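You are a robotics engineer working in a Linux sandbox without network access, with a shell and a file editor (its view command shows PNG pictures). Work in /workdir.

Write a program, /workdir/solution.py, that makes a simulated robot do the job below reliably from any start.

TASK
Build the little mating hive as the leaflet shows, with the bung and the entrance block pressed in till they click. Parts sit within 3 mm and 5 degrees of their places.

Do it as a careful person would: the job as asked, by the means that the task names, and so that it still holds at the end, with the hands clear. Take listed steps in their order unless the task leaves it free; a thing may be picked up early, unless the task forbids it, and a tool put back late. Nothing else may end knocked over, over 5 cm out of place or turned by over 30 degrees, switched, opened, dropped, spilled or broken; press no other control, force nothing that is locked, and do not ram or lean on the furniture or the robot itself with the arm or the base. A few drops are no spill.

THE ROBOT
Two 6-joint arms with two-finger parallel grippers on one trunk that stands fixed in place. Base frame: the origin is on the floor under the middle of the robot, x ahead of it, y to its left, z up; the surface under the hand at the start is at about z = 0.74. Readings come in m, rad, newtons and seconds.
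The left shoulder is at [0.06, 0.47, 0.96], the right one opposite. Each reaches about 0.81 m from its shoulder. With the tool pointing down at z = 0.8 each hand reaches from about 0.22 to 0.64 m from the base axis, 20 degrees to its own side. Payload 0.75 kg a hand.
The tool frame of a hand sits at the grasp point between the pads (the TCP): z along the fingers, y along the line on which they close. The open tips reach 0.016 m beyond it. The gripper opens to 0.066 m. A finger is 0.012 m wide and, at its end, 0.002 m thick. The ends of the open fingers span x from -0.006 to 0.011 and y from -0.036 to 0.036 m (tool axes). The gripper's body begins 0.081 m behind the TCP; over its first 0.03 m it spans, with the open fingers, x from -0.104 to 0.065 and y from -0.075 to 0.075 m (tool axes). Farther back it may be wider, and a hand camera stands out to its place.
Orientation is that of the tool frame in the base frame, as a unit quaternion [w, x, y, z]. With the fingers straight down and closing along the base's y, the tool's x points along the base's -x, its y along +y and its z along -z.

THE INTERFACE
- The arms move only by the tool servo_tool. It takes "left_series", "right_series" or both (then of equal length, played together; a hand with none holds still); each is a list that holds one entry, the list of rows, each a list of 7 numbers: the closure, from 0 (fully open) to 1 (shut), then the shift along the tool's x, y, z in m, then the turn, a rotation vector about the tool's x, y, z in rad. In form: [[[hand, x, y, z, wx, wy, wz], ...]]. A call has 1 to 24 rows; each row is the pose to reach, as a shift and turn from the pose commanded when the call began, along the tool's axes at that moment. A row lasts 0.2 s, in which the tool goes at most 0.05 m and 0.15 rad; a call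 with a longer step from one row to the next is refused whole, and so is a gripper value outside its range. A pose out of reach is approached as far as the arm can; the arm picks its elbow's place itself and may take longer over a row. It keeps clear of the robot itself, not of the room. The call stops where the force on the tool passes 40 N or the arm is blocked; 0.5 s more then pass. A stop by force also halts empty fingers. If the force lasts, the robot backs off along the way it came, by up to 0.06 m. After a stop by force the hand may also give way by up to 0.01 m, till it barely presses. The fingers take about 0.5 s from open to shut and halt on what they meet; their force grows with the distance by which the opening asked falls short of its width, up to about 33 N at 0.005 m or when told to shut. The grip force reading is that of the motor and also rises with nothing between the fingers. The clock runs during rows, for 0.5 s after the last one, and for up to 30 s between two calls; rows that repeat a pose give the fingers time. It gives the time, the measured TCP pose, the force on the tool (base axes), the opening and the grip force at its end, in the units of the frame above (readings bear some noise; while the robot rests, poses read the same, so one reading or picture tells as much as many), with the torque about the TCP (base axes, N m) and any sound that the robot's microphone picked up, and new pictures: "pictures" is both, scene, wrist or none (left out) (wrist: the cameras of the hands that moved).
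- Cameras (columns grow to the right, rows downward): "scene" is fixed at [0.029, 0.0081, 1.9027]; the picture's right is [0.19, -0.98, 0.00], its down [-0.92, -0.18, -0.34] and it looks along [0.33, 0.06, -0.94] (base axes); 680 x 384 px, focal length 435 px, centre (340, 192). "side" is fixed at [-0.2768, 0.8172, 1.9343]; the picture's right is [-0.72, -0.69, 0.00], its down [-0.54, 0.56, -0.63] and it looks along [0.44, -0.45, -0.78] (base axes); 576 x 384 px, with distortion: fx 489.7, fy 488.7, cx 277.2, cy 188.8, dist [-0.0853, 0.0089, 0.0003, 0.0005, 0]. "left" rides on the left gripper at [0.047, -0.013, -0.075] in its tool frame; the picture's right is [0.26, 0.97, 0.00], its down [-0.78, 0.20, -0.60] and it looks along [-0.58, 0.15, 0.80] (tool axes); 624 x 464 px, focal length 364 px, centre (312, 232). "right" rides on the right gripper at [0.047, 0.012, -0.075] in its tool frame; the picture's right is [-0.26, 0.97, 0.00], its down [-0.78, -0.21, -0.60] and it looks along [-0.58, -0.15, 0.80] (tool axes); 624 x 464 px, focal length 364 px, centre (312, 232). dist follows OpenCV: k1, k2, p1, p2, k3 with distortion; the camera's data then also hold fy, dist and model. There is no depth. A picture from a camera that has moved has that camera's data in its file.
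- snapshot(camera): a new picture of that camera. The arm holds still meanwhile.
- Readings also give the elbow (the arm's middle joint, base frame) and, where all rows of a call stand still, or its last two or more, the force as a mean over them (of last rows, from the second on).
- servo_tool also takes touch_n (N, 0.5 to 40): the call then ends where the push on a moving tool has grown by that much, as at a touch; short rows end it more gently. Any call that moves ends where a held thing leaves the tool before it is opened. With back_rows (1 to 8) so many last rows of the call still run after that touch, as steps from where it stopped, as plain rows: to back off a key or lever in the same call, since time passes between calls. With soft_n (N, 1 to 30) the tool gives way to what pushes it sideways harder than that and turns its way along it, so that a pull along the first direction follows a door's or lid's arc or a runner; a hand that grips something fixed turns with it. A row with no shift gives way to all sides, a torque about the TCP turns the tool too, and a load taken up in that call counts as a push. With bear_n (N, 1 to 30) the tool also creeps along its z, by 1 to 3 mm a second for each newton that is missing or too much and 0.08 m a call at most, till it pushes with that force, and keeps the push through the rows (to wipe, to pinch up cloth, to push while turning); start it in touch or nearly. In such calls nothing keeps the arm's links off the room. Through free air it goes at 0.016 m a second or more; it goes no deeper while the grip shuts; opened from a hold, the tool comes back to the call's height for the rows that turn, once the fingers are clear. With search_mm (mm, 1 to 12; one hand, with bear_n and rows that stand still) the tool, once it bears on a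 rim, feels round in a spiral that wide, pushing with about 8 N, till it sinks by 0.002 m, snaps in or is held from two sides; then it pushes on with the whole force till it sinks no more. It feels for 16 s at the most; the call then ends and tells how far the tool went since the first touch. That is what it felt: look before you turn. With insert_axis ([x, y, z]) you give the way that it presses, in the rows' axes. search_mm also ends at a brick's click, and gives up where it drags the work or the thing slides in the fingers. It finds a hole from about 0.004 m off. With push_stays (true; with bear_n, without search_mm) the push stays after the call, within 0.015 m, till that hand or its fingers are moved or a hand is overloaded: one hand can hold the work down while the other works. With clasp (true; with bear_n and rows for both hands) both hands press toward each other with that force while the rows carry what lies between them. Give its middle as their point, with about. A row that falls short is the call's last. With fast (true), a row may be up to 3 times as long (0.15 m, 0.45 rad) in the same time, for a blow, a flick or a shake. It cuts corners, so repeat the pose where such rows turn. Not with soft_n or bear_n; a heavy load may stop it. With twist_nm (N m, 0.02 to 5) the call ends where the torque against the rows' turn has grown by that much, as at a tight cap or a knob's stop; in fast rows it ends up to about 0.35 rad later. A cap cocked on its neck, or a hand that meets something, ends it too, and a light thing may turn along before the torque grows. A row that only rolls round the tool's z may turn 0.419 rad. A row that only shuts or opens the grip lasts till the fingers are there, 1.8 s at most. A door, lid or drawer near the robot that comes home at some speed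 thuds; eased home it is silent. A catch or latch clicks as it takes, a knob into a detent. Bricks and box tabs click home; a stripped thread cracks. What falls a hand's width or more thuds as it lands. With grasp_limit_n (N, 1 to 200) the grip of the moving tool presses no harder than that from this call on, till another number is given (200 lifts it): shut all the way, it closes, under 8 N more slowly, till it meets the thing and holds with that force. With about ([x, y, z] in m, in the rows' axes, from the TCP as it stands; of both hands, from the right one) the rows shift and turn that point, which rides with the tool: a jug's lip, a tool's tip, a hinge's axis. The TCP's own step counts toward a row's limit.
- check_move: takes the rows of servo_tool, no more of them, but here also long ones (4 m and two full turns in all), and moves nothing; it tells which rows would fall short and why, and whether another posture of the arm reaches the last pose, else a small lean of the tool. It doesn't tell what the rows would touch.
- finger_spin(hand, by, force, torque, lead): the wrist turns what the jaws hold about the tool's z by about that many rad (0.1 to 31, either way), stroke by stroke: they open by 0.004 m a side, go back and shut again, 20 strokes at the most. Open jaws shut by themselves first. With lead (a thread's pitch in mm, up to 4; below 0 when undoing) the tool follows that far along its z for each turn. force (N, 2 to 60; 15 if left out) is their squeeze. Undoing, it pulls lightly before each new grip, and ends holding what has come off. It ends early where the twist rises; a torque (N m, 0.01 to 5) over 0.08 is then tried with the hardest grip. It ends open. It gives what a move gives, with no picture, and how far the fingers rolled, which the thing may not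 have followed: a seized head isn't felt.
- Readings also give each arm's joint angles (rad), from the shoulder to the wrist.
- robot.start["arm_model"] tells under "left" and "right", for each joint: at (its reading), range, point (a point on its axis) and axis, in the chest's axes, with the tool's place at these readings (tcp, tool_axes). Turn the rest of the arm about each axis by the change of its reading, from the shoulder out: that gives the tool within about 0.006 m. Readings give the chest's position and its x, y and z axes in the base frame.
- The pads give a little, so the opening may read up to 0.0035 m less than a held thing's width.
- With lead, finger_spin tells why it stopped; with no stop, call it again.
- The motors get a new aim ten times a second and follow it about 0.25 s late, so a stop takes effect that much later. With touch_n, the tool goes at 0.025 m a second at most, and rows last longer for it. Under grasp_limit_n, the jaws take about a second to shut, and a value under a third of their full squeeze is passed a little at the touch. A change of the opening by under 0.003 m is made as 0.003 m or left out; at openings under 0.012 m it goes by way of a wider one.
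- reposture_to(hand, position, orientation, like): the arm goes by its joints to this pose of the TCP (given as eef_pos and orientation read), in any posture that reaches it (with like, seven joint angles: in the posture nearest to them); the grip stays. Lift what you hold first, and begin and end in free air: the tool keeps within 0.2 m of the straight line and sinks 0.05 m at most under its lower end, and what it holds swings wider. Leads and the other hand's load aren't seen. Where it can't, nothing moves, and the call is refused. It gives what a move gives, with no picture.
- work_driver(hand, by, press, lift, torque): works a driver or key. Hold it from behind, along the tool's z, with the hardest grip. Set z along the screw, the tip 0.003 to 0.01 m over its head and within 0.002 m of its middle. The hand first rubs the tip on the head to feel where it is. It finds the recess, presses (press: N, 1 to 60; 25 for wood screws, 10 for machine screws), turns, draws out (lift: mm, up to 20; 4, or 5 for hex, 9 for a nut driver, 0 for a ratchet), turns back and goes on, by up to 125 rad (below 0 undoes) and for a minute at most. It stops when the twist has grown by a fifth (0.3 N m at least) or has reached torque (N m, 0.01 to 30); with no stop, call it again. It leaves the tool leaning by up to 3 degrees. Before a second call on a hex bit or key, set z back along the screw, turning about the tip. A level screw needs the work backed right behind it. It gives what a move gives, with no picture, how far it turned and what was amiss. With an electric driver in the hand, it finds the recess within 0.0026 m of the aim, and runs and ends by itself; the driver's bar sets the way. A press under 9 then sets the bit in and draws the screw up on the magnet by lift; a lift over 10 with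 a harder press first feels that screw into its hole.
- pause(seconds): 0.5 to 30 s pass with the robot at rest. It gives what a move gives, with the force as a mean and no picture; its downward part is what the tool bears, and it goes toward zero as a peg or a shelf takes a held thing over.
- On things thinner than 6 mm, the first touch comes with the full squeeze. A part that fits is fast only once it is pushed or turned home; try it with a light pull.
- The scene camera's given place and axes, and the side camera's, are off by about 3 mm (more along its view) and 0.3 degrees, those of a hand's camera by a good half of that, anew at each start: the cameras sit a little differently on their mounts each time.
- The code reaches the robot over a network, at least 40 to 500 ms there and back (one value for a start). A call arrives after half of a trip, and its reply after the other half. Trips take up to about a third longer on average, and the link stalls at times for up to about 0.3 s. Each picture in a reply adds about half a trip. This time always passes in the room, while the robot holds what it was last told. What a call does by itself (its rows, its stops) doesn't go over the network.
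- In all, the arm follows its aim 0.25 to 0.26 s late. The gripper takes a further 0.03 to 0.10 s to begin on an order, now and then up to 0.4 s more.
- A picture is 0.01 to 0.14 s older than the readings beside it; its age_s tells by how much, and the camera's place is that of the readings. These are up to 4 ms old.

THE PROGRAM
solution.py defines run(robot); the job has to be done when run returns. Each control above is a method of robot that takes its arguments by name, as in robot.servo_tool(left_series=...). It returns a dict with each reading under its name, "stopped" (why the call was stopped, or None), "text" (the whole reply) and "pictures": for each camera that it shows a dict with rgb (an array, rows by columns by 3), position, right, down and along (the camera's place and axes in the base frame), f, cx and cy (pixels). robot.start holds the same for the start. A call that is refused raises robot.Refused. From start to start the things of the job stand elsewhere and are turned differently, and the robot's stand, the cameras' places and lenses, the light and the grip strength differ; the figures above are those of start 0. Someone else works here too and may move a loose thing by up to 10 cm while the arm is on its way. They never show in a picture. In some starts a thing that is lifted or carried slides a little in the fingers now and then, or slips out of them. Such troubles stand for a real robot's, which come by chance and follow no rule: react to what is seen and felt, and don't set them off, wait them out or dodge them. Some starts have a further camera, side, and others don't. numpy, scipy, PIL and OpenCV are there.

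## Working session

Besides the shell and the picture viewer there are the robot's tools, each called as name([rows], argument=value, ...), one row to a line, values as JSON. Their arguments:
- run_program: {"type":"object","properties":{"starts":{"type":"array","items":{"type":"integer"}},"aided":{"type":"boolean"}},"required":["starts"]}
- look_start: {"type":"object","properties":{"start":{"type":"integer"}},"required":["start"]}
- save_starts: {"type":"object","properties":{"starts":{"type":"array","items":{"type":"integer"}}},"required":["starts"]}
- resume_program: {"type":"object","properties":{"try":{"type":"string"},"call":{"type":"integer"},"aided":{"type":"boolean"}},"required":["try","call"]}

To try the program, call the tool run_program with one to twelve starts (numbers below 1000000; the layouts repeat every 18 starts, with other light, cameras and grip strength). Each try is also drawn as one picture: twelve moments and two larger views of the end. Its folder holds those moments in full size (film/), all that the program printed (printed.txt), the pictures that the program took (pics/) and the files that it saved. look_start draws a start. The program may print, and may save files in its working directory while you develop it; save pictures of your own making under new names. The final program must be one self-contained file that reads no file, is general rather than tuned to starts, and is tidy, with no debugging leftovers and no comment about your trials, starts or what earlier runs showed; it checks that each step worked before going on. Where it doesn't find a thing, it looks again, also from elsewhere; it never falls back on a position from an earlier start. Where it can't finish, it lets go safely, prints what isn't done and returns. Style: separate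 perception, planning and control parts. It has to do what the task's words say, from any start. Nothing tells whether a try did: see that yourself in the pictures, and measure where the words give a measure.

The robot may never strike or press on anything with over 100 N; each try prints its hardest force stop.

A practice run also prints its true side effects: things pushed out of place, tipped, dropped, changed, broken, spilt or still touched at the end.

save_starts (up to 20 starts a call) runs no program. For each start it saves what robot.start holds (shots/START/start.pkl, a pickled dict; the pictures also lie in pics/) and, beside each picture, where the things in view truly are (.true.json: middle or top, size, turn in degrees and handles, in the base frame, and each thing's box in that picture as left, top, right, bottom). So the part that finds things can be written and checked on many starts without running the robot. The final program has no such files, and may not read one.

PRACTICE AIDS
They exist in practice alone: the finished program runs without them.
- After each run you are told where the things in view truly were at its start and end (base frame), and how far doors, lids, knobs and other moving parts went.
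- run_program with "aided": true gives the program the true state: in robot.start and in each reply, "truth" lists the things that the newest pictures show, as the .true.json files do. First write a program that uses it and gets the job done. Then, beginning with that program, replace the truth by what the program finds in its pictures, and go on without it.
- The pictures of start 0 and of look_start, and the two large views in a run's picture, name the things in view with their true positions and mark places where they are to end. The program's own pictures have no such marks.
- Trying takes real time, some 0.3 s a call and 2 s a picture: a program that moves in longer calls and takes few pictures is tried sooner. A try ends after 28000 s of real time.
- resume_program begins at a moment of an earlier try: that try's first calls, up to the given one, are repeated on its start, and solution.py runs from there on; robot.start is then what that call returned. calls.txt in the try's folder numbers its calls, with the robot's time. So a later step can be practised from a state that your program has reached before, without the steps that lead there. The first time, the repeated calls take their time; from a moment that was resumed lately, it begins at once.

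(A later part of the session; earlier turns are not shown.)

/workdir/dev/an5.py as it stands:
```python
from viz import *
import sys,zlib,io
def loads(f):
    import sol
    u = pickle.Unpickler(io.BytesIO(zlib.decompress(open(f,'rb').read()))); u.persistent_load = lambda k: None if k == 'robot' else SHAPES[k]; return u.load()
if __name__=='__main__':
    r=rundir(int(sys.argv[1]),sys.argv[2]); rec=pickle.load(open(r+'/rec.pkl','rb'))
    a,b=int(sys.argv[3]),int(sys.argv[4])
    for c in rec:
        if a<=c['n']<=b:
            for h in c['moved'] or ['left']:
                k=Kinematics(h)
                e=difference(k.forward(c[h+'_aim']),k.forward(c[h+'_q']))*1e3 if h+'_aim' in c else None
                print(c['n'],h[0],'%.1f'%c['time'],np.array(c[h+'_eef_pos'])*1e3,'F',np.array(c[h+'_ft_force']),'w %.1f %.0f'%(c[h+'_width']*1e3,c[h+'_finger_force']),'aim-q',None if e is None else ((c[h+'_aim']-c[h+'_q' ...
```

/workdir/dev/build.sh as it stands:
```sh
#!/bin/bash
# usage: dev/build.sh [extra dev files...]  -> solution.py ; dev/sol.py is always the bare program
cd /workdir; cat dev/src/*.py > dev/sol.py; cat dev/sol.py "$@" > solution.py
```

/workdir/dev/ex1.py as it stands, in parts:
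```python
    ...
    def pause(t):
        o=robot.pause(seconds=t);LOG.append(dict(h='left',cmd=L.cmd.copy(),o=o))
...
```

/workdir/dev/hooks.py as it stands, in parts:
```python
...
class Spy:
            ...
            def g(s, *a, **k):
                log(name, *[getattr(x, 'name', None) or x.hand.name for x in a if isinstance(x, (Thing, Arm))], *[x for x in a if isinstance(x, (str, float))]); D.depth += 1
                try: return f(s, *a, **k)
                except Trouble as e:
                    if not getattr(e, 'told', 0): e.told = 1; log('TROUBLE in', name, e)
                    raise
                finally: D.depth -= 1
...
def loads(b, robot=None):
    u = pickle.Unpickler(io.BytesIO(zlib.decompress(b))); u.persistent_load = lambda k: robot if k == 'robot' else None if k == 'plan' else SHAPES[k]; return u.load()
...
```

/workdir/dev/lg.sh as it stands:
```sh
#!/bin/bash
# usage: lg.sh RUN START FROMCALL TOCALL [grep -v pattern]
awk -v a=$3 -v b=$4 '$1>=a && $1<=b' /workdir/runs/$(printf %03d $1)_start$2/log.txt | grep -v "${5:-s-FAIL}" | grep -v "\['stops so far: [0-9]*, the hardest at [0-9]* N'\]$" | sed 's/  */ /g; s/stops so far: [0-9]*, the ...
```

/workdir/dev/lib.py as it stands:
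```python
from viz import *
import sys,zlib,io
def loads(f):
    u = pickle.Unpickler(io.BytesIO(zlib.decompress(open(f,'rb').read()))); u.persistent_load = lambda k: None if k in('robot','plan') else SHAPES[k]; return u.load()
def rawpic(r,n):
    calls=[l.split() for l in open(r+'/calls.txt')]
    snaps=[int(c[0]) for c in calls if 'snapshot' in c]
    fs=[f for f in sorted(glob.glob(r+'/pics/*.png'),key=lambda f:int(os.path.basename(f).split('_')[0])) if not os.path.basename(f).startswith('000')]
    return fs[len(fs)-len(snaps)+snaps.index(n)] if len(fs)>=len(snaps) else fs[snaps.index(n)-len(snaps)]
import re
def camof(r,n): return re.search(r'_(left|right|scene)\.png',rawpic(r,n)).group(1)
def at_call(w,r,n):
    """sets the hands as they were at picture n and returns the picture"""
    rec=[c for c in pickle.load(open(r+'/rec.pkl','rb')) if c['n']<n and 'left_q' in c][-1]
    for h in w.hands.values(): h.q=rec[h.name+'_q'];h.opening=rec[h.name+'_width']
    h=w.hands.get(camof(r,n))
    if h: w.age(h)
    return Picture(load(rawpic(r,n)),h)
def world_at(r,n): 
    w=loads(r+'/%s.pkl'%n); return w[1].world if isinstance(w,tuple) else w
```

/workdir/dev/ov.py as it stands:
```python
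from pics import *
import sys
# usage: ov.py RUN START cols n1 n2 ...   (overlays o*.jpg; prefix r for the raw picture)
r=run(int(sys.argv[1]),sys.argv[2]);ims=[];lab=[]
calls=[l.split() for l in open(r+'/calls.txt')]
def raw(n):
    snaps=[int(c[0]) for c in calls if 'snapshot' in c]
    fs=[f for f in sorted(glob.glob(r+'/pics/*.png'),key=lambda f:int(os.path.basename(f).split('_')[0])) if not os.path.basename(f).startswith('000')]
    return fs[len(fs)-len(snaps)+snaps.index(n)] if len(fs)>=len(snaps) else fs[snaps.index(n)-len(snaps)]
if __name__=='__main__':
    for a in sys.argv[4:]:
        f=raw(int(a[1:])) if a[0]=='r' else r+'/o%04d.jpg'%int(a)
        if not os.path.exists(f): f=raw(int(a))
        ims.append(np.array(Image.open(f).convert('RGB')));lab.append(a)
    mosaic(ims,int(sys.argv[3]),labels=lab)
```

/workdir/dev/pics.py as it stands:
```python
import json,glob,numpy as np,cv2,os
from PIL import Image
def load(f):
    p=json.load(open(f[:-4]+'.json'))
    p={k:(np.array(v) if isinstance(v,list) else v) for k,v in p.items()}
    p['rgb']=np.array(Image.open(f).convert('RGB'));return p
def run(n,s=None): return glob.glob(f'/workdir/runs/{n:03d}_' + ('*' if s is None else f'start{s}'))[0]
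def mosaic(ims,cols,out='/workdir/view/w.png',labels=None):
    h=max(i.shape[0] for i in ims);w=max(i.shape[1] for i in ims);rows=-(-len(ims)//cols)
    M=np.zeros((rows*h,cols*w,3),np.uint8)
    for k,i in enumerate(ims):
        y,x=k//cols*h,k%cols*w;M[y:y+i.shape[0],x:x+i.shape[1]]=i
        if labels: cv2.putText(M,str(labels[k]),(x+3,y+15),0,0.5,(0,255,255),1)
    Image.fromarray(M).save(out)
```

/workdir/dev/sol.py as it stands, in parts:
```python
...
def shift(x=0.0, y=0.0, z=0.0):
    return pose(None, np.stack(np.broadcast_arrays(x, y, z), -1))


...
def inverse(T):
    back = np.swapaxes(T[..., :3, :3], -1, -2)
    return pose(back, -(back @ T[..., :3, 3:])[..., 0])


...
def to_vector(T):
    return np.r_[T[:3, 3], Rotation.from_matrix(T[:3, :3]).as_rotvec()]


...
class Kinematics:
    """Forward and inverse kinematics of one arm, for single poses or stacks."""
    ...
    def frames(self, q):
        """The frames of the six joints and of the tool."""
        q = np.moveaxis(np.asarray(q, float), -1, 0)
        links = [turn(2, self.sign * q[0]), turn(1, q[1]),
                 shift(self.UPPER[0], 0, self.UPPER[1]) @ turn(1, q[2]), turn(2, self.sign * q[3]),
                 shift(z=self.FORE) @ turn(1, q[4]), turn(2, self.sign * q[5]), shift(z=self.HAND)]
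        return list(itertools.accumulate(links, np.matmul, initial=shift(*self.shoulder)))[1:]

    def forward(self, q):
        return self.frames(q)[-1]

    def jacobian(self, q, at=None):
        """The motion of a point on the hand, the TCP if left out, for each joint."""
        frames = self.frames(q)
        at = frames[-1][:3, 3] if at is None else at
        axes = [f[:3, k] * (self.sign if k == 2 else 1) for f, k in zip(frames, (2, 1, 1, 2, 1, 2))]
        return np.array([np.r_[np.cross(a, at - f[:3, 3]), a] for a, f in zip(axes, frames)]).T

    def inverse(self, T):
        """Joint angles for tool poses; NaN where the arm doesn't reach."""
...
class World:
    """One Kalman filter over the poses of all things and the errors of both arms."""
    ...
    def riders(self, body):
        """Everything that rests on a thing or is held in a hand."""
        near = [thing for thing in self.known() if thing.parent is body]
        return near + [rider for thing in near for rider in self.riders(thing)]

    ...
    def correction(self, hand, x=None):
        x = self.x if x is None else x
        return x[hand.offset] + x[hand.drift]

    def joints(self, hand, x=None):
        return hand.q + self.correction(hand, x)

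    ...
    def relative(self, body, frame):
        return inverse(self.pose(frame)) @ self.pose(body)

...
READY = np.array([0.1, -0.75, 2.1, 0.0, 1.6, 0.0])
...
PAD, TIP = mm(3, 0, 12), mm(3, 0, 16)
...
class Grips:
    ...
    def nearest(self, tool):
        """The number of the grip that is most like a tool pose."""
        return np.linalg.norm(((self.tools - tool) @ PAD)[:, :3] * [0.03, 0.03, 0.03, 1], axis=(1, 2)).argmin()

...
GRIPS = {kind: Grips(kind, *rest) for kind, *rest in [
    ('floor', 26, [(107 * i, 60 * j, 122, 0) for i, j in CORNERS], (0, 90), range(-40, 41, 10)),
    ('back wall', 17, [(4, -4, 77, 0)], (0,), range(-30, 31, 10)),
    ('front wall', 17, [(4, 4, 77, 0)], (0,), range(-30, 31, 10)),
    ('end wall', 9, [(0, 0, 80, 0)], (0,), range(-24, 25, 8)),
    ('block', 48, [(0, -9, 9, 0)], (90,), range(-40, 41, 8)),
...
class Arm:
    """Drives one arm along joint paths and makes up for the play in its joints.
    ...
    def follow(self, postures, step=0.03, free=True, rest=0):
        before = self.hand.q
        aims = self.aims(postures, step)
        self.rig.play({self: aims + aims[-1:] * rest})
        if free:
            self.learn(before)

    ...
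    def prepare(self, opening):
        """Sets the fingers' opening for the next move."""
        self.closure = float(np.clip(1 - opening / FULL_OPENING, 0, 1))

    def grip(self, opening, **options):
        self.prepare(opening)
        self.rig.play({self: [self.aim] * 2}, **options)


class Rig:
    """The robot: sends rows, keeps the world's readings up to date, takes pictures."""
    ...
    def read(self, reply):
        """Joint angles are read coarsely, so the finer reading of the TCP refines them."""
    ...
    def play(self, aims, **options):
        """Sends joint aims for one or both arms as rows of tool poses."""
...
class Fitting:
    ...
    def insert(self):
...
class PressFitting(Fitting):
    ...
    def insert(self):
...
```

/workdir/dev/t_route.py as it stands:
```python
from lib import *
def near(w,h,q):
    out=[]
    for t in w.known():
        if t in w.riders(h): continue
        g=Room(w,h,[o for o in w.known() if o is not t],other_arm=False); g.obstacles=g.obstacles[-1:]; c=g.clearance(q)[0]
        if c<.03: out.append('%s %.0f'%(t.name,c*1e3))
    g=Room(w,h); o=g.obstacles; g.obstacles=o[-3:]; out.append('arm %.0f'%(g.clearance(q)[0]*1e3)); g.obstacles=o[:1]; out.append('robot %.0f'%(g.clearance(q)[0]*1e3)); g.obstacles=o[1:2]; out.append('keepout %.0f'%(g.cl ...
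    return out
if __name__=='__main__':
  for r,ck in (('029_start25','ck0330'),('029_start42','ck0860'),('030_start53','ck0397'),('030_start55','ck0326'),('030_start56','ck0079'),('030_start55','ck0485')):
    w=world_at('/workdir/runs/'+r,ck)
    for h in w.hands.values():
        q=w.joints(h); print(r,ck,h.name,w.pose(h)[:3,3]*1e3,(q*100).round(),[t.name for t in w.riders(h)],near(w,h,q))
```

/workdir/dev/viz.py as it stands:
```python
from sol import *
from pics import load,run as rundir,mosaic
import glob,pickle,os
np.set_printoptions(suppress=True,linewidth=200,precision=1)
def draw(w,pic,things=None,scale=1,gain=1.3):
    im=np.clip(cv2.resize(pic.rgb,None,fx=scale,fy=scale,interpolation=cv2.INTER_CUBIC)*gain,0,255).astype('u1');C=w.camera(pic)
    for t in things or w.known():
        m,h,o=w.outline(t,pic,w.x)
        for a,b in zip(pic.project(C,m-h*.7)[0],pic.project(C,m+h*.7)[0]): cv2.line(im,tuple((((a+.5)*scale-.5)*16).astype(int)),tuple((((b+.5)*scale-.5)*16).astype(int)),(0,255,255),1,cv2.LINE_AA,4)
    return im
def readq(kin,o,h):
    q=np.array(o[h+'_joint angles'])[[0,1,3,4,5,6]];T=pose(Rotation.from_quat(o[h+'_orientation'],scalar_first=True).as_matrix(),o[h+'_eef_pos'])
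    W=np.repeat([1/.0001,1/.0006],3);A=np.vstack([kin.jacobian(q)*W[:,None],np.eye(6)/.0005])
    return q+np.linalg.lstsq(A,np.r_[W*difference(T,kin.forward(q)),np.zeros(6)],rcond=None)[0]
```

```bash
cd /workdir/dev; ./lg.sh 30 53 545 580 | grep -v "s-fit" | cut -c1-140; ./lg.sh 30 53 760 768 | cut -c1-140;  ./lg.sh 30 53 968 1025 | grep -v "s-fit\|fit floor" | cut -c1-220; ./lg.sh 30 57 310 317 | cut -c1-250
```

```text
549 close err [ 0.2 -0.9 0.6 2.3 2.2 -1.3] lean 44 pad [ 0. 43. -9.] q [ 29 56 171 19 162 21] width 15.4
552 fit frame 1 [552] 0.89 chi 4/6 fr0.89x49 
552 held moved [ 0.3 0. 1.2 -25.1 -4.2 3. ] w 15.4
552 pass_on frame 1
557 fit frame 1 [556, 557] 0.96 chi 2/11 fr0.96x125 | 0.96x76 0.96x49 
557 TROUBLE in pass_on the frame 1 has moved
557 CHECKPOINT recover
557 recover
563 CHECKPOINT frame 1
563 build frame 1
563 pass_on frame 1
568 fit frame 1 [567, 568] 0.94 chi 24/11 fr0.94x116 | 0.94x66 0.95x50 
568 held moved [ 0.6 -0.2 7.5 28.7 -34.9 -15.1] w 14.8
568 TROUBLE in pass_on the frame 1 has moved
568 CHECKPOINT recover
568 recover
577 glance floor 0.54 ~5/1, rack 0.60 ~10/-180, holder 0.59 ~1/0, crown 0.57 ~0/-0, bung 0.80 ~8/15, roof 0.81 ~0/0
577 calibrate 0.15
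577 sight floor left
579 fit floor [579] 0.91 chi 6/23 fl0.89x252 ba0.94x120 ri0.92x17 fr1.00x60 fe0.94x40 ex1.00x22 
579 sight floor left
762 fit frame 3 [762] 0.96 chi 2/6 fr0.96x61 
762 held moved [-1.2 -0.2 -0.4 -8.8 -1.6 -5.8] w 15.1
762 pass_on frame 3
767 fit frame 3 [766, 767] 0.94 chi 4/11 fr0.94x92 | 0.90x32 0.96x60 
767 TROUBLE in pass_on the frame 3 has moved
767 CHECKPOINT recover
767 recover
968 fit bung [967, 968] 0.90 chi 0/6 bu0.90x42 | 0.86x31 1.00x11 
968 offset [-0.6 0.3 3.7 11.6 1.4 3.4]
980 press 0.3 [-13 -2] | 0.4 [-10 -2] | 0.6 [-15 -1] | 0.7 [-16 -2] | 1.2 [-23 -2] | 2.7 [-24 -3] | 2.9 [-31 -2] | 2.9 [-30 -2] | 2.9 [-31 -2] | 2.9 [-34 -1] | 2.9 [-34 -
982 fit bung [981, 982] 0.90 chi 0/6 bu0.90x42 | 0.85x31 1.00x11 
982 held moved [ 0.1 -0.1 -1. -0.2 6.6 0.3] w 30.2
982 offset [-0.5 0. 2.1 1.6 5.1 1.2]
992 press -0.1 [-11 -1] | -0.1 [-10 -1] | 0.0 [-19 -1] | -0.1 [-13 -1] | -0.2 [-17 -1] | -0.2 [-21 -1] | -0.4 [-24 -1] | -0.3 [-33 -2] | -0.3 [-36 0] | -0.4 [ 1 -1]
994 fit bung [993, 994] 0.91 chi 0/6 bu0.91x42 | 0.88x31 0.99x11 
994 offset [-0.3 0.1 1.9 2.9 -5.3 -0.7]
997 sight floor left
1000 TROUBLE in build the bung is not in its place
1000 CHECKPOINT recover
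1000 recover
1004 CHECKPOINT bung
1004 build bung
1004 push_home
1009 fit bung [1009] 0.94 chi 3/9 bu0.95x38 fl0.92x66 cr1.00x40 
1020 !! ['heard: snap']
1021 press 0.6 [-8 -2] | 0.7 [-10 -2] | 0.7 [-8 -2] | 1.3 [-12 -1] | 1.4 [-18 -1] | 1.6 [-20 -3] | 2.3 [-21 -1]snap | 2.3 [-3 -2]
1022 sight floor left
313 sight floor left
316 !! ["right hand out of reach, approached as far as the arm can: row 2 (row 2: the arm would meet the robot's body; short by 0.011 m and 0.035 rad)"]
316 TROUBLE in sight a move has fallen short
316 CHECKPOINT recover
316 recover
```

```bash
cd /workdir/dev; python an5.py 30 53 553 556 | cut -c1-170; python an5.py 30 53 564 567 | cut -c1-170; python an5.py 30 53 763 766 | cut -c1-170; python - <<'E'
from lib import *
rec={c['n']:c for c in pickle.load(open('/workdir/runs/030_start53/rec.pkl','rb'))}
for n in (554,555,566,764,765): 
    c=rec.get(n)
    if c and 'left_q' in c: print(n,(c['left_q']*100).round(),(c['right_q']*100).round())
E
```

```text
553 r 973.8 [ 304.3 -137.1 1016.8] F [11.5  9.5  0.6] w 15.1 27 aim-q None [0]  
554 r 977.5 [ 302.6   -1.6 1011.8] F [ -8.4 -11.6  -1. ] w 15.1 27 aim-q [ -6  25   8  23 -19 -38] [ 1  1 -1  1 -1  1]  
555 l 982.0 [ 278.9   53.8 1053. ] F [-7.3 13.5 -5.3] w 30.0 0 aim-q [  9  34 -35  -7  17  11] [ 1  1 -1  1 -1 -1]  
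564 r 1001.8 [ 332.3 -150.7 1055.1] F [-8.3 -8.1 -4. ] w 14.8 27 aim-q None [0]  
565 r 1005.1 [293.   -8.1 998.8] F [ -6.6 -12.   -1.1] w 14.8 27 aim-q [ -4  44 -11  33 -18 -40] [ 1  1 -1  1 -1  1]  
566 l 1009.6 [ 273.5   50.4 1041.8] F [-7.5 12.7 -4. ] w 30.0 0 aim-q [  5  30 -26  -6  10   7] [ 1  1 -1  1 -1 -1]  
763 r 1322.3 [ 232.7 -128.9  990.7] F [ -4.7 -10.5  -3.2] w 15.1 27 aim-q None [0]  
764 r 1325.6 [312.4  -9.  987.5] F [ -9.7 -11.1  -1.6] w 15.1 27 aim-q [-10  32   5  31 -20 -48] [-1  1 -1  1 -1 -1]  
765 l 1330.7 [ 303.1   40.8 1041.5] F [-4.8 26.1 -3.9] w 30.0 0 aim-q [27 33 -9 -1  1  2] [ 1  1 -1  1 -1  1]  
554 [  1. -77. 212.  -1. 159.  -4.] [ 94.  21. 165.  66.  73. 209.]
555 [102.  17. 142.  17. 125. -62.] [ 94.  21. 165.  66.  73. 209.]
566 [102.  16. 147.  19. 119. -62.] [ 95.  20. 170.  65.  70. 208.]
764 [  1. -79. 214.   0. 159.  -5.] [ 94.  23. 168.  57.  67. -95.]
765 [102.  34. 119.   8. 143. 255.] [ 93.  23. 168.  57.  67. -96.]
```

```bash
cd /workdir/dev; python - <<'E'
from t_route import *
r='/workdir/runs/030_start53'
rec={c['n']:c for c in pickle.load(open(r+'/rec.pkl','rb'))}
for ck,n in (('ck0557',554),('ck0767',764)):
    job=loads(r+'/%s.pkl'%ck)[1]; w=job.world; t=w.riders(w.hands['right'])[0]; g=GRIPS['frame']
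    rel=w.relative(w.hands['left'],t)@shift(z=.045); k=g.nearest(rel); print(to_vector(inverse(g.tools[k])@rel)*1e3,(g.tools[k]@PAD)[:3,3]*1e3)
    print([w.correction(h)*1e3 for h in w.hands.values()])
    L=w.hands['left']; print('arm gap',near(w,L,w.joints(L))); 
    print([ (c,rec[c]['left_eef_pos'],rec[c]['right_eef_pos']) for c in (n,n+1)])
w=world_at(r,sorted(os.path.basename(f)[:-4] for f in glob.glob(r+'/ck05*'))[0]);print([w.correction(h)*1e3 for h in w.hands.values()])
E
ls ../runs/030_start53/ck05*; python ov.py 30 53 2 556 557
```

```text
[ -0.  -28.4   6.8 -12.4  20.5  12.6] [ 0. 12. -7.]
[array([ 3.7, -0.4, -8.5, 21.4, -0.9,  5.3]), array([-18.6, -10.9,  15. ,  30.8,  23.3,  13.6])]
arm gap ['frame 1 23', 'arm 35', 'robot 50', 'keepout 50']
[(554, [0.227, 0.4699, 1.0879], [0.3026, -0.0016, 1.0118]), (555, [0.2789, 0.0538, 1.053], [0.3031, -0.0009, 1.0126])]
[  2.3  24.1 -12.9  36.1 -25.  -21.3] [  0. -12.  -7.]
[array([  4.3,   1. , -18.5,  22.2,   0.6,   3. ]), array([-18.3, -10. ,  12.1,  30.9,  23.6,  10.5])]
arm gap ['arm -9', 'robot 50', 'keepout 50']
[(764, [0.2216, 0.4677, 1.0817], [0.3124, -0.009, 0.9875]), (765, [0.3031, 0.0408, 1.0415], [0.3208, -0.0128, 0.9879])]
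[array([ 4.7,  0.1, -9.2, 22.2,  0.1,  3.7]), array([-18.8, -11.5,  14.6,  34.8,  27.9,   5. ])]
../runs/030_start53/ck0538.pkl
../runs/030_start53/ck0557.pkl
../runs/030_start53/ck0563.pkl
../runs/030_start53/ck0568.pkl
../runs/030_start53/ck0581.pkl
```

View /workdir/view/w.png

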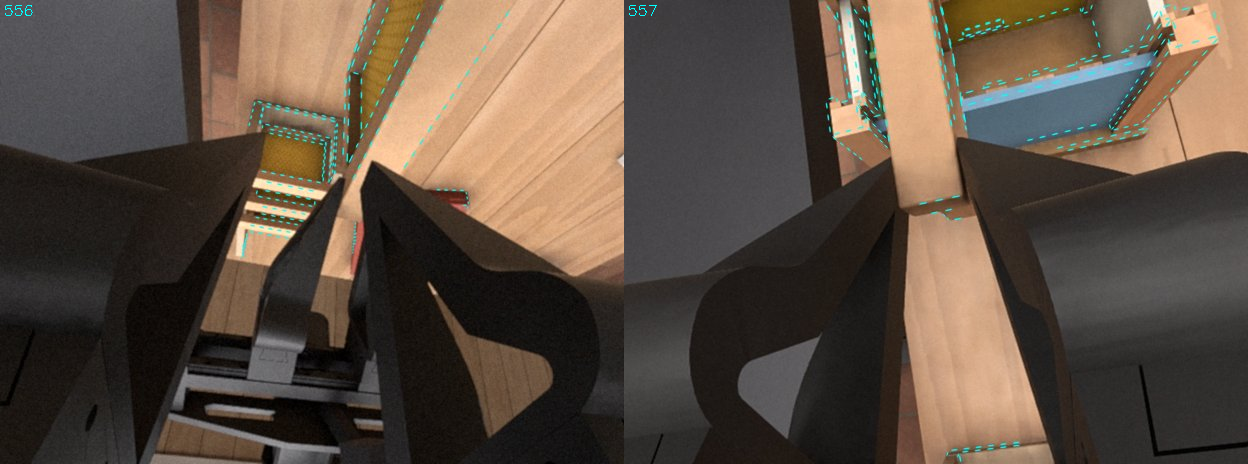

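```bash
cd /workdir/dev; cat > t_sync.py <<'E'
from lib import *
def offs(r,hand,a,b):
    kin=Kinematics(hand); rec=[c for c in pickle.load(open('/workdir/runs/'+r+'/rec.pkl','rb')) if a<c['n']<b and hand+'_q' in c and hand in c['moved'] and not c['stopped']]
    A,y=[],[]
    for c in rec:
        q,aim,side=c[hand+'_q'],c[hand+'_aim'],c[hand+'_side']
        if not side.all(): continue
        J=kin.jacobian(q,np.zeros(3)); A.append(np.c_[np.linalg.inv(J),np.diag(side),np.eye(6)[:,1:3]]); y.append(aim-q)
    A,y=np.concatenate(A),np.concatenate(y); w=np.ones(len(y))
    for _ in range(8):
        x=np.linalg.lstsq(A*w[:,None],y*w,rcond=None)[0]; e=A@x-y; w=1/np.sqrt(1+(e/.004)**2)
    print(r,hand,a,b,len(rec),'at(.4,0,.9)',(x[:3]+np.cross(x[3:6],[.4,0,.9]))*1e3,'rot',x[3:6]*1e3,'play',x[6:12]*1e3,'bias',x[12:]*1e3,'res',np.median(np.abs(e))*1e3//.1/10)
if __name__=='__main__':
  for a in [('030_start53','left',0,397),('030_start53','left',401,990),('030_start55','right',0,484),('030_start55','right',504,960),('029_start38','left',0,131),('029_start38','left',133,790),('030_start45','left',0,870),('030_start45','right',0,870),('030_start57','right',317,870)]: offs(*a)
E
python t_sync.py
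```

```text
030_start53 left 0 397 230 at(.4,0,.9) [ -0.1   0.8 -13.3] rot [9.2 6.5 2.5] play [ 2.4 19.   7.1  1.7  2.9  2.2] bias [-22.1  -7.6] res 2.3
030_start53 left 401 990 289 at(.4,0,.9) [ -1.5   2.9 -15.3] rot [34.4 14.   3.1] play [ 2.  16.5  7.2  2.4  3.8  2.7] bias [-20.3  -5.3] res 2.4
030_start55 right 0 484 48 at(.4,0,.9) [ -0.9  -0.9 -10.5] rot [-2.3  9.5 -2.7] play [ 3.  14.9  7.3  4.5  3.2  3.5] bias [-23.   -5.4] res 3.6
030_start55 right 504 960 78 at(.4,0,.9) [ 1.  -0.8 -5.4] rot [-8.7  4.2 -2.8] play [ 3.3 18.1  8.6  5.   4.8  4. ] bias [-21.4  -2.2] res 3.0
029_start38 left 0 131 78 at(.4,0,.9) [  0.7   1.5 -14.9] rot [ 11.9 -11.2  -0.7] play [ 2.5 17.9  7.3  1.7  2.9  2.4] bias [-24.7  -7.1] res 2.0
029_start38 left 133 790 333 at(.4,0,.9) [-2.1  0.1 -8.9] rot [ 2.9 26.3  1.1] play [ 3.  18.7  8.   2.4  4.4  3. ] bias [-22.4  -5.7] res 2.0
030_start45 left 0 870 440 at(.4,0,.9) [  0.2  -0.1 -12. ] rot [6.7 5.3 2.6] play [ 2.2 21.4  7.3  2.6  3.2  2.8] bias [-24.9  -6.4] res 2.2
030_start45 right 0 870 106 at(.4,0,.9) [-0.6 -0.3 -7.3] rot [-4.2  6.6 -0.3] play [ 2.7 19.3  7.3  1.5  4.3  2.4] bias [-24.5  -4.9] res 2.4
030_start57 right 317 870 91 at(.4,0,.9) [-2.1  3.9  3. ] rot [ 0.9 -7.4 10.3] play [ 2.4 16.3  5.7  3.2  3.3  1.6] bias [-16.1  -6. ] res 2.5
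```

```bash
cd /workdir/dev; python - <<'E'
from t_route import *
r='/workdir/runs/030_start53'
rec={c['n']:c for c in pickle.load(open(r+'/rec.pkl','rb'))}
ns=[n for n in sorted(rec) if 500<n<570 and 'left' in rec[n]['moved'] and 'left_q' in rec[n]]
for n in ns[-9:]:
    c=rec[n]; print(n,(c['left_q']*100).round(),'aim-q',((c['left_aim']-c['left_q'])*1e3).round(),'bias',(c['left_lag'][:,0]*1e3).round(),'play',(c['left_lag'][:,1]*1e3).round(),c['left_side'])
E
```

```text
534 [  73.   14.  220.   51.   61. -126.] aim-q [  5.  -2.  -5. -37.  10.  40.] bias [  6.  -2.  -6. -35.  11.  40.] play [ 1. 15.  7.  2.  4.  2.] [0. 0. 0. 0. 0. 0.]
535 [  73.   14.  220.   51.   61. -126.] aim-q [  5.  -2.  -5. -39.  12.  40.] bias [  6.  -2.  -6. -35.  11.  40.] play [ 1. 15.  7.  2.  4.  2.] [0. 0. 0. 0. 0. 0.]
536 [  68.   -1.  220.   44.   76. -121.] aim-q [  8.  -8. -23. -41.  15.  49.] bias [  6.  -2.  -6. -35.  11.  40.] play [ 1. 15.  7.  2.  4.  2.] [-1. -1. -1. -1.  1.  1.]
540 [  1. -77. 212.  -0. 159.  -4.] aim-q [ 96.   5. -34. -58.  26.  87.] bias [  8.   5. -13. -38.  10.  46.] play [ 1. 15.  8.  2.  4.  2.] [-1. -1. -1. -1.  1.  1.]
555 [102.  17. 142.  17. 125. -62.] aim-q [  9.  34. -35.  -7.  17.  11.] bias [ 92.  19. -26. -55.  21.  83.] play [ 1. 15.  8.  2.  4.  2.] [ 1.  1. -1.  1. -1. -1.]
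558 [102.  17. 141.  17. 125. -61.] aim-q [  6.  31. -32.  -6.  18.  10.] bias [ 12.  18. -28. -11.  21.  17.] play [ 1. 15.  8.  2.  4.  2.] [ 1.  1. -1.  1. -1. -1.]
561 [  3. -75. 211.   1. 160.  -6.] aim-q [ 77.   5. -21. -49.  28.  76.] bias [ 12.  18. -28. -11.  21.  17.] play [ 1. 15.  8.  2.  4.  2.] [-1. -1.  1. -1.  1.  1.]
566 [102.  16. 147.  19. 119. -62.] aim-q [  5.  30. -26.  -6.  10.   7.] bias [ 74.  21. -29. -45.  24.  71.] play [ 1. 15.  8.  2.  4.  2.] [ 1.  1. -1.  1. -1. -1.]
569 [103.  16. 147.  19. 118. -62.] aim-q [  4.  29. -25.  -7.  18.   8.] bias [  8.  15. -19. -11.  15.  13.] play [ 1. 15.  7.  2.  4.  2.] [ 1.  1. -1.  1. -1. -1.]
```

```bash
cd /workdir; cat > dev/s_sync.py <<'E'
def run(robot):
    np.set_printoptions(suppress=True, linewidth=200, precision=1)
    w=World(); rig=Rig(robot,w); arm=rig.arms['left']; kin=arm.kin
    far=np.array([1.0,.17,1.42,.17,1.25,-.62])
    def show(tag): print(tag,'aim-q',((arm.aim-arm.hand.q)*1e3).round(),arm.side)
    def tour():
        for q in (READY,far,READY): 
            arm.follow([q],rest=2); show('  ')
    def sync():
        T=kin.forward(arm.aim); t=rig.robot.pause(seconds=.5)['time']
        r=robot.reposture_to(hand='left',position=T[:3,3].tolist(),orientation=np.roll(Rotation.from_matrix(T[:3,:3]).as_quat(),1).tolist(),like=np.insert(arm.aim,2,0).tolist())
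        rig.read(r); show('sync %.1fs'%(r['time']-t)); print([l for l in r['text'].split('\n') if not l.startswith(('time','left_','right_','chest'))],r['left_width'])
        rig.play({arm:[arm.aim]*2}); show('still')
    tour(); sync(); tour()
    arm.follow([far],rest=2); arm.prepare(.02); arm.grip(.02)
    arm.aim=arm.aim+[.02,.03,-.02,.03,.02,0]
    tour(); sync(); tour()
E
dev/build.sh dev/s_sync.py
```

```text
(no output)
```

run_program(starts=[0])

```text
start 0: the program ran to its end; ended at 57 s after 20 calls; force stops 0; side effects: none; picture: runs/031_start0/film.png
truly, at the start (base frame, m): hive floor middle [0.555, 0.15, 0.81], turned -141.0 degrees; blue back wall middle [0.607, 0.489, 0.798], turned -89.0 degrees; white end wall middle [0.497, 0.554, 0.798], turned -89.0 degrees; white end wall middle [0.501, 0.418, 0.798], turned -89.0 degrees; yellow front wall middle [0.559, 0.488, 0.798], turned -89.0 degrees; green feeder middle [0.326, 0.023, 0.788], turned 17.0 degrees; white queen excluder middle [0.35, -0.269, 0.801], turned -86.0 degrees; small comb frame middle [0.336, -0.081, 0.805], turned -86.0 degrees; small comb frame middle [0.339, -0.128, 0.805], turned -86.0 degrees; small comb frame middle [0.343, -0.175, 0.805], turned -86.0 degrees; small comb frame middle [0.346, -0.222, 0.805], turned -86.0 degrees; crown board middle [0.376, 0.511, 0.751], turned 82.0 degrees; red hive roof middle [0.628, -0.236, 0.763], turned -98.0 degrees; red entrance block middle [0.299, 0.298, 0.748], turned -77.0 degrees; feed hole bung middle [0.347, 0.189, 0.751], turned -40.0 degrees; comb holder middle [0.343, -0.175, 0.788], turned -86.0 degrees
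truly, at the end (base frame, m): hive floor middle [0.555, 0.15, 0.81], turned -141.0 degrees; blue back wall middle [0.607, 0.489, 0.798], turned -89.0 degrees; white end wall middle [0.497, 0.554, 0.798], turned -89.0 degrees; white end wall middle [0.501, 0.418, 0.798], turned -89.0 degrees; yellow front wall middle [0.559, 0.488, 0.798], turned -89.0 degrees; green feeder middle [0.326, 0.023, 0.788], turned 17.0 degrees; white queen excluder middle [0.35, -0.269, 0.801], turned -86.0 degrees; small comb frame middle [0.336, -0.081, 0.805], turned -86.0 degrees; small comb frame middle [0.339, -0.128, 0.805], turned -86.0 degrees; small comb frame middle [0.343, -0.175, 0.805], turned -86.0 degrees; small comb frame middle [0.346, -0.222, 0.805], turned -86.0 degrees; crown board middle [0.376, 0.511, 0.751], turned 82.0 degrees; red hive roof middle [0.628, -0.236, 0.763], turned -98.0 degrees; red entrance block middle [0.299, 0.298, 0.748], turned -77.0 degrees; feed hole bung middle [0.347, 0.189, 0.751], turned -40.0 degrees; comb holder middle [0.343, -0.175, 0.788], turned -86.0 degrees
   aim-q [ 11. -12.  17.  -5.  -8.   8.] [-1. -1.  1.  1.  1. -1.]
   aim-q [ -1.   0.  11.  13. -27.  -7.] [ 1.  1. -1.  1. -1. -1.]
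   aim-q [ -2.  -9.  22.  -6. -11.   3.] [-1. -1.  1. -1.  1.  1.]
sync 0.8s aim-q [ 6. -9.  4. -6. -7.  3.] [-1. -1.  1. -1.  1.  1.]
[] 0.066
still aim-q [ 6. -9.  3. -6. -6.  4.] [-1. -1.  1. -1.  1.  1.]
   aim-q [  2.   7. -13.  -1.   1.  -0.] [ 1.  1. -1. -1.  1.  1.]
   aim-q [ -2.   2. -23.   7.   3.  -9.] [ 1.  1. -1.  1. -1. -1.]
   aim-q [-12.  -9.  -1.   3.   4.  -4.] [-1. -1.  1. -1.  1.  1.]
   aim-q [ 56.  16. -12. -16.  28.  38.] [-1. -1.  1. -1.  1.  1.]
   aim-q [ 22.  27. -33.  36.  14.  -4.] [ 1.  1. -1.  1. -1. -1.]
   aim-q [ 58.  18. -14.  -9.  29.  40.] [-1. -1.  1. -1.  1.  1.]
sync 0.9s aim-q [  5.   9. -15.  -1.   5.   3.] [-1. -1.  1. -1.  1.  1.]
[] 0.0205
still aim-q [  5.   8. -14.  -1.   2.   3.] [-1. -1.  1. -1.  1.  1.]
   aim-q [  3.   2. -11.  -1.  -3.   2.] [-1. -1. -1. -1. -1. -1.]
   aim-q [ -1.   2. -28.   4.   3.  -8.] [ 1.  1. -1.  1. -1. -1.]
   aim-q [ -7. -15.   4.  -1.   2.  -2.] [-1. -1.  1. -1.  1.  1.]
```

```bash
cd /workdir/dev; cat > t_sag.py <<'E'
from lib import *
def offs(r,hand,a,b,mode):
    kin=Kinematics(hand); rec=[c for c in pickle.load(open('/workdir/runs/'+r+'/rec.pkl','rb')) if a<c['n']<b and hand+'_q' in c and hand in c['moved'] and not c['stopped']]
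    A,y=[],[];last=None
    for c in rec:
        q,aim,side=c[hand+'_q'],c[hand+'_aim'],c[hand+'_side']
        big=last is not None and np.abs(q-last).max()>.3; last=q
        if not side.all() or not big: continue
        J=kin.jacobian(q,np.zeros(3)); f=kin.frames(q); G=np.zeros((6,0))
        if mode>0:
            jw=kin.jacobian(q,f[4][:3,3])[2]; jt=kin.jacobian(q)[2]
            G=np.c_[jw/Arm.STIFFNESS,(jt-jw)/Arm.STIFFNESS]
        if mode>1: G=np.c_[G,np.eye(6)[:,1]*np.sin(q[1]+.196)]
        A.append(np.c_[np.linalg.inv(J),np.diag(side),np.eye(6)[:,1:3],G]); y.append(aim-q)
    A,y=np.concatenate(A),np.concatenate(y); w=np.ones(len(y))
    for _ in range(8):
        x=np.linalg.lstsq(A*w[:,None],y*w,rcond=None)[0]; e=A@x-y; w=1/np.sqrt(1+(e/.004)**2)
    print(r[-7:],hand[0],mode,len(y)//6,'at',(x[:3]+np.cross(x[3:6],[.4,0,.9]))*1e3,'rot',x[3:6]*1e3,'play',x[6:9]*1e3,'bias',x[12:14]*1e3,'g',x[14:16],x[16:]*1e3,'rms',np.sqrt((e.reshape(-1,6)**2).mean(0))*1e3)
for a in [('030_start45','left',0,870),('030_start45','right',0,870),('030_start52','left',0,870),('030_start52','right',0,870),('030_start48','left',0,870),('030_start50','left',0,870)]:
  for m in (0,1,2): offs(*a,m)
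E
python t_sag.py | sed 's/  */ /g'
```

```text
start45 l 0 60 at [ 0.4 0.1 -11.3] rot [7. 3.4 2. ] play [ 2. 15.3 8.2] bias [-18.2 -5.8] g [] [] rms [2.5 7.3 4.1 3.6 3.8 4.1]
start45 l 1 60 at [ 0.5 0.2 -11.4] rot [7.6 3.2 1.6] play [ 2. 17.8 7.4] bias [ 7.1 14.1] g [16.3 2.5] [] rms [2.6 4.3 4.2 3.3 3.9 4.2]
start45 l 2 60 at [ 0.5 0.1 -11.4] rot [7.3 3.2 1.8] play [ 2. 18.4 7.8] bias [-2.8 1.9] g [5.9 2.8] [-15.1] rms [2.5 4. 3.9 3.2 4. 4.1]
start45 r 0 45 at [-0.6 -0. -6.9] rot [-3.6 5.7 -0. ] play [2.6 6. 7.2] bias [-10.9 -5. ] g [] [] rms [4.4 9.7 4.9 4.8 4.2 6.5]
start45 r 1 45 at [-0.4 -0.2 -6.9] rot [-4.5 4.6 0.3] play [ 2.6 17.9 6.5] bias [11.3 19.3] g [19.2 2.8] [] rms [4.3 4.4 5.1 4.4 3.9 6.4]
start45 r 2 45 at [-0.5 -0.3 -7. ] rot [-4.8 4.7 0.3] play [ 2.6 18. 6.9] bias [0.2 6. ] g [8.4 2.9] [-13.1] rms [4.3 4.3 5. 4.4 3.9 6.4]
start52 l 0 57 at [ -0.8 0.8 -13.2] rot [9.4 8.9 1.8] play [ 2.4 16.1 7.3] bias [-20.1 -6.7] g [] [] rms [2.4 7.4 3.3 3.3 3.7 5.1]
start52 l 1 57 at [ -0.7 0.8 -12.9] rot [9.5 8.4 1.6] play [ 2.5 17.7 6.6] bias [-7.9 3.4] g [8.3 3.4] [] rms [2.3 5.5 3.7 2.6 3.3 5.2]
start52 l 2 57 at [ -0.8 0.8 -12.9] rot [9.5 8.6 1.5] play [ 2.4 18.4 6.9] bias [-9.3 -2.3] g [3.2 3.6] [-14.6] rms [2.4 4.4 3.4 2.6 3.3 5.2]
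start52 r 0 47 at [-0.4 0.6 -5.6] rot [ 0.1 7.9 -1.2] play [2.8 7.2 7.1] bias [-9.6 -4.3] g [] [] rms [3.8 9.5 2.8 4.4 3. 4.9]
start52 r 1 47 at [-0.4 0.5 -6. ] rot [-0.3 8. -1.3] play [ 2.9 19.2 7.2] bias [11.6 17.8] g [18.7 2.2] [] rms [3.7 3.9 2.8 3.6 2.6 4.9]
start52 r 2 47 at [-0.4 0.4 -6. ] rot [-0.3 7.9 -1.5] play [ 2.8 19.1 6.9] bias [-3.4 0.2] g [4.1 2.4] [-17.4] rms [3.7 3.7 2.6 3.6 2.6 4.9]
start48 l 0 61 at [ 0. 0.1 -9.1] rot [ 6.8 2.6 -0.8] play [ 2.1 11.4 6.3] bias [-11.8 -6. ] g [] [] rms [4.1 7.5 5.7 3.2 4.9 5.8]
start48 l 1 61 at [ 0.2 0.1 -9.1] rot [ 6.8 2.4 -0.5] play [ 2.2 17.5 4.9] bias [ 5.8 10.8] g [14.5 2.7] [] rms [4.2 5.3 6.1 2.9 4.6 5.8]
start48 l 2 61 at [ 0.1 0.1 -9.1] rot [ 6.8 2.5 -0.6] play [ 2.1 19.3 5.7] bias [-1.9 -0.1] g [5.5 2.9] [-15.8] rms [4.1 5.1 5.8 2.9 4.6 5.8]
start50 l 0 62 at [-1.1 0.3 -8.6] rot [3.8 6.2 0. ] play [ 1.9 12.1 8.1] bias [-16.5 -7.5] g [] [] rms [2.7 7. 4.5 3.1 3.5 6. ]
start50 l 1 62 at [-0.8 0.3 -8.4] rot [3.7 5.8 0.1] play [ 2. 13.5 7. ] bias [-2.5 4.9] g [10.1 2. ] [] rms [2.8 5.4 4.6 2.6 3.5 6. ]
start50 l 2 62 at [-1. 0.3 -8.5] rot [3.8 6. 0.1] play [ 1.9 14.2 7.7] bias [-6.1 -2.6] g [4.1 2.2] [-14.2] rms [2.7 4.8 4.5 2.6 3.6 6. ]
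```

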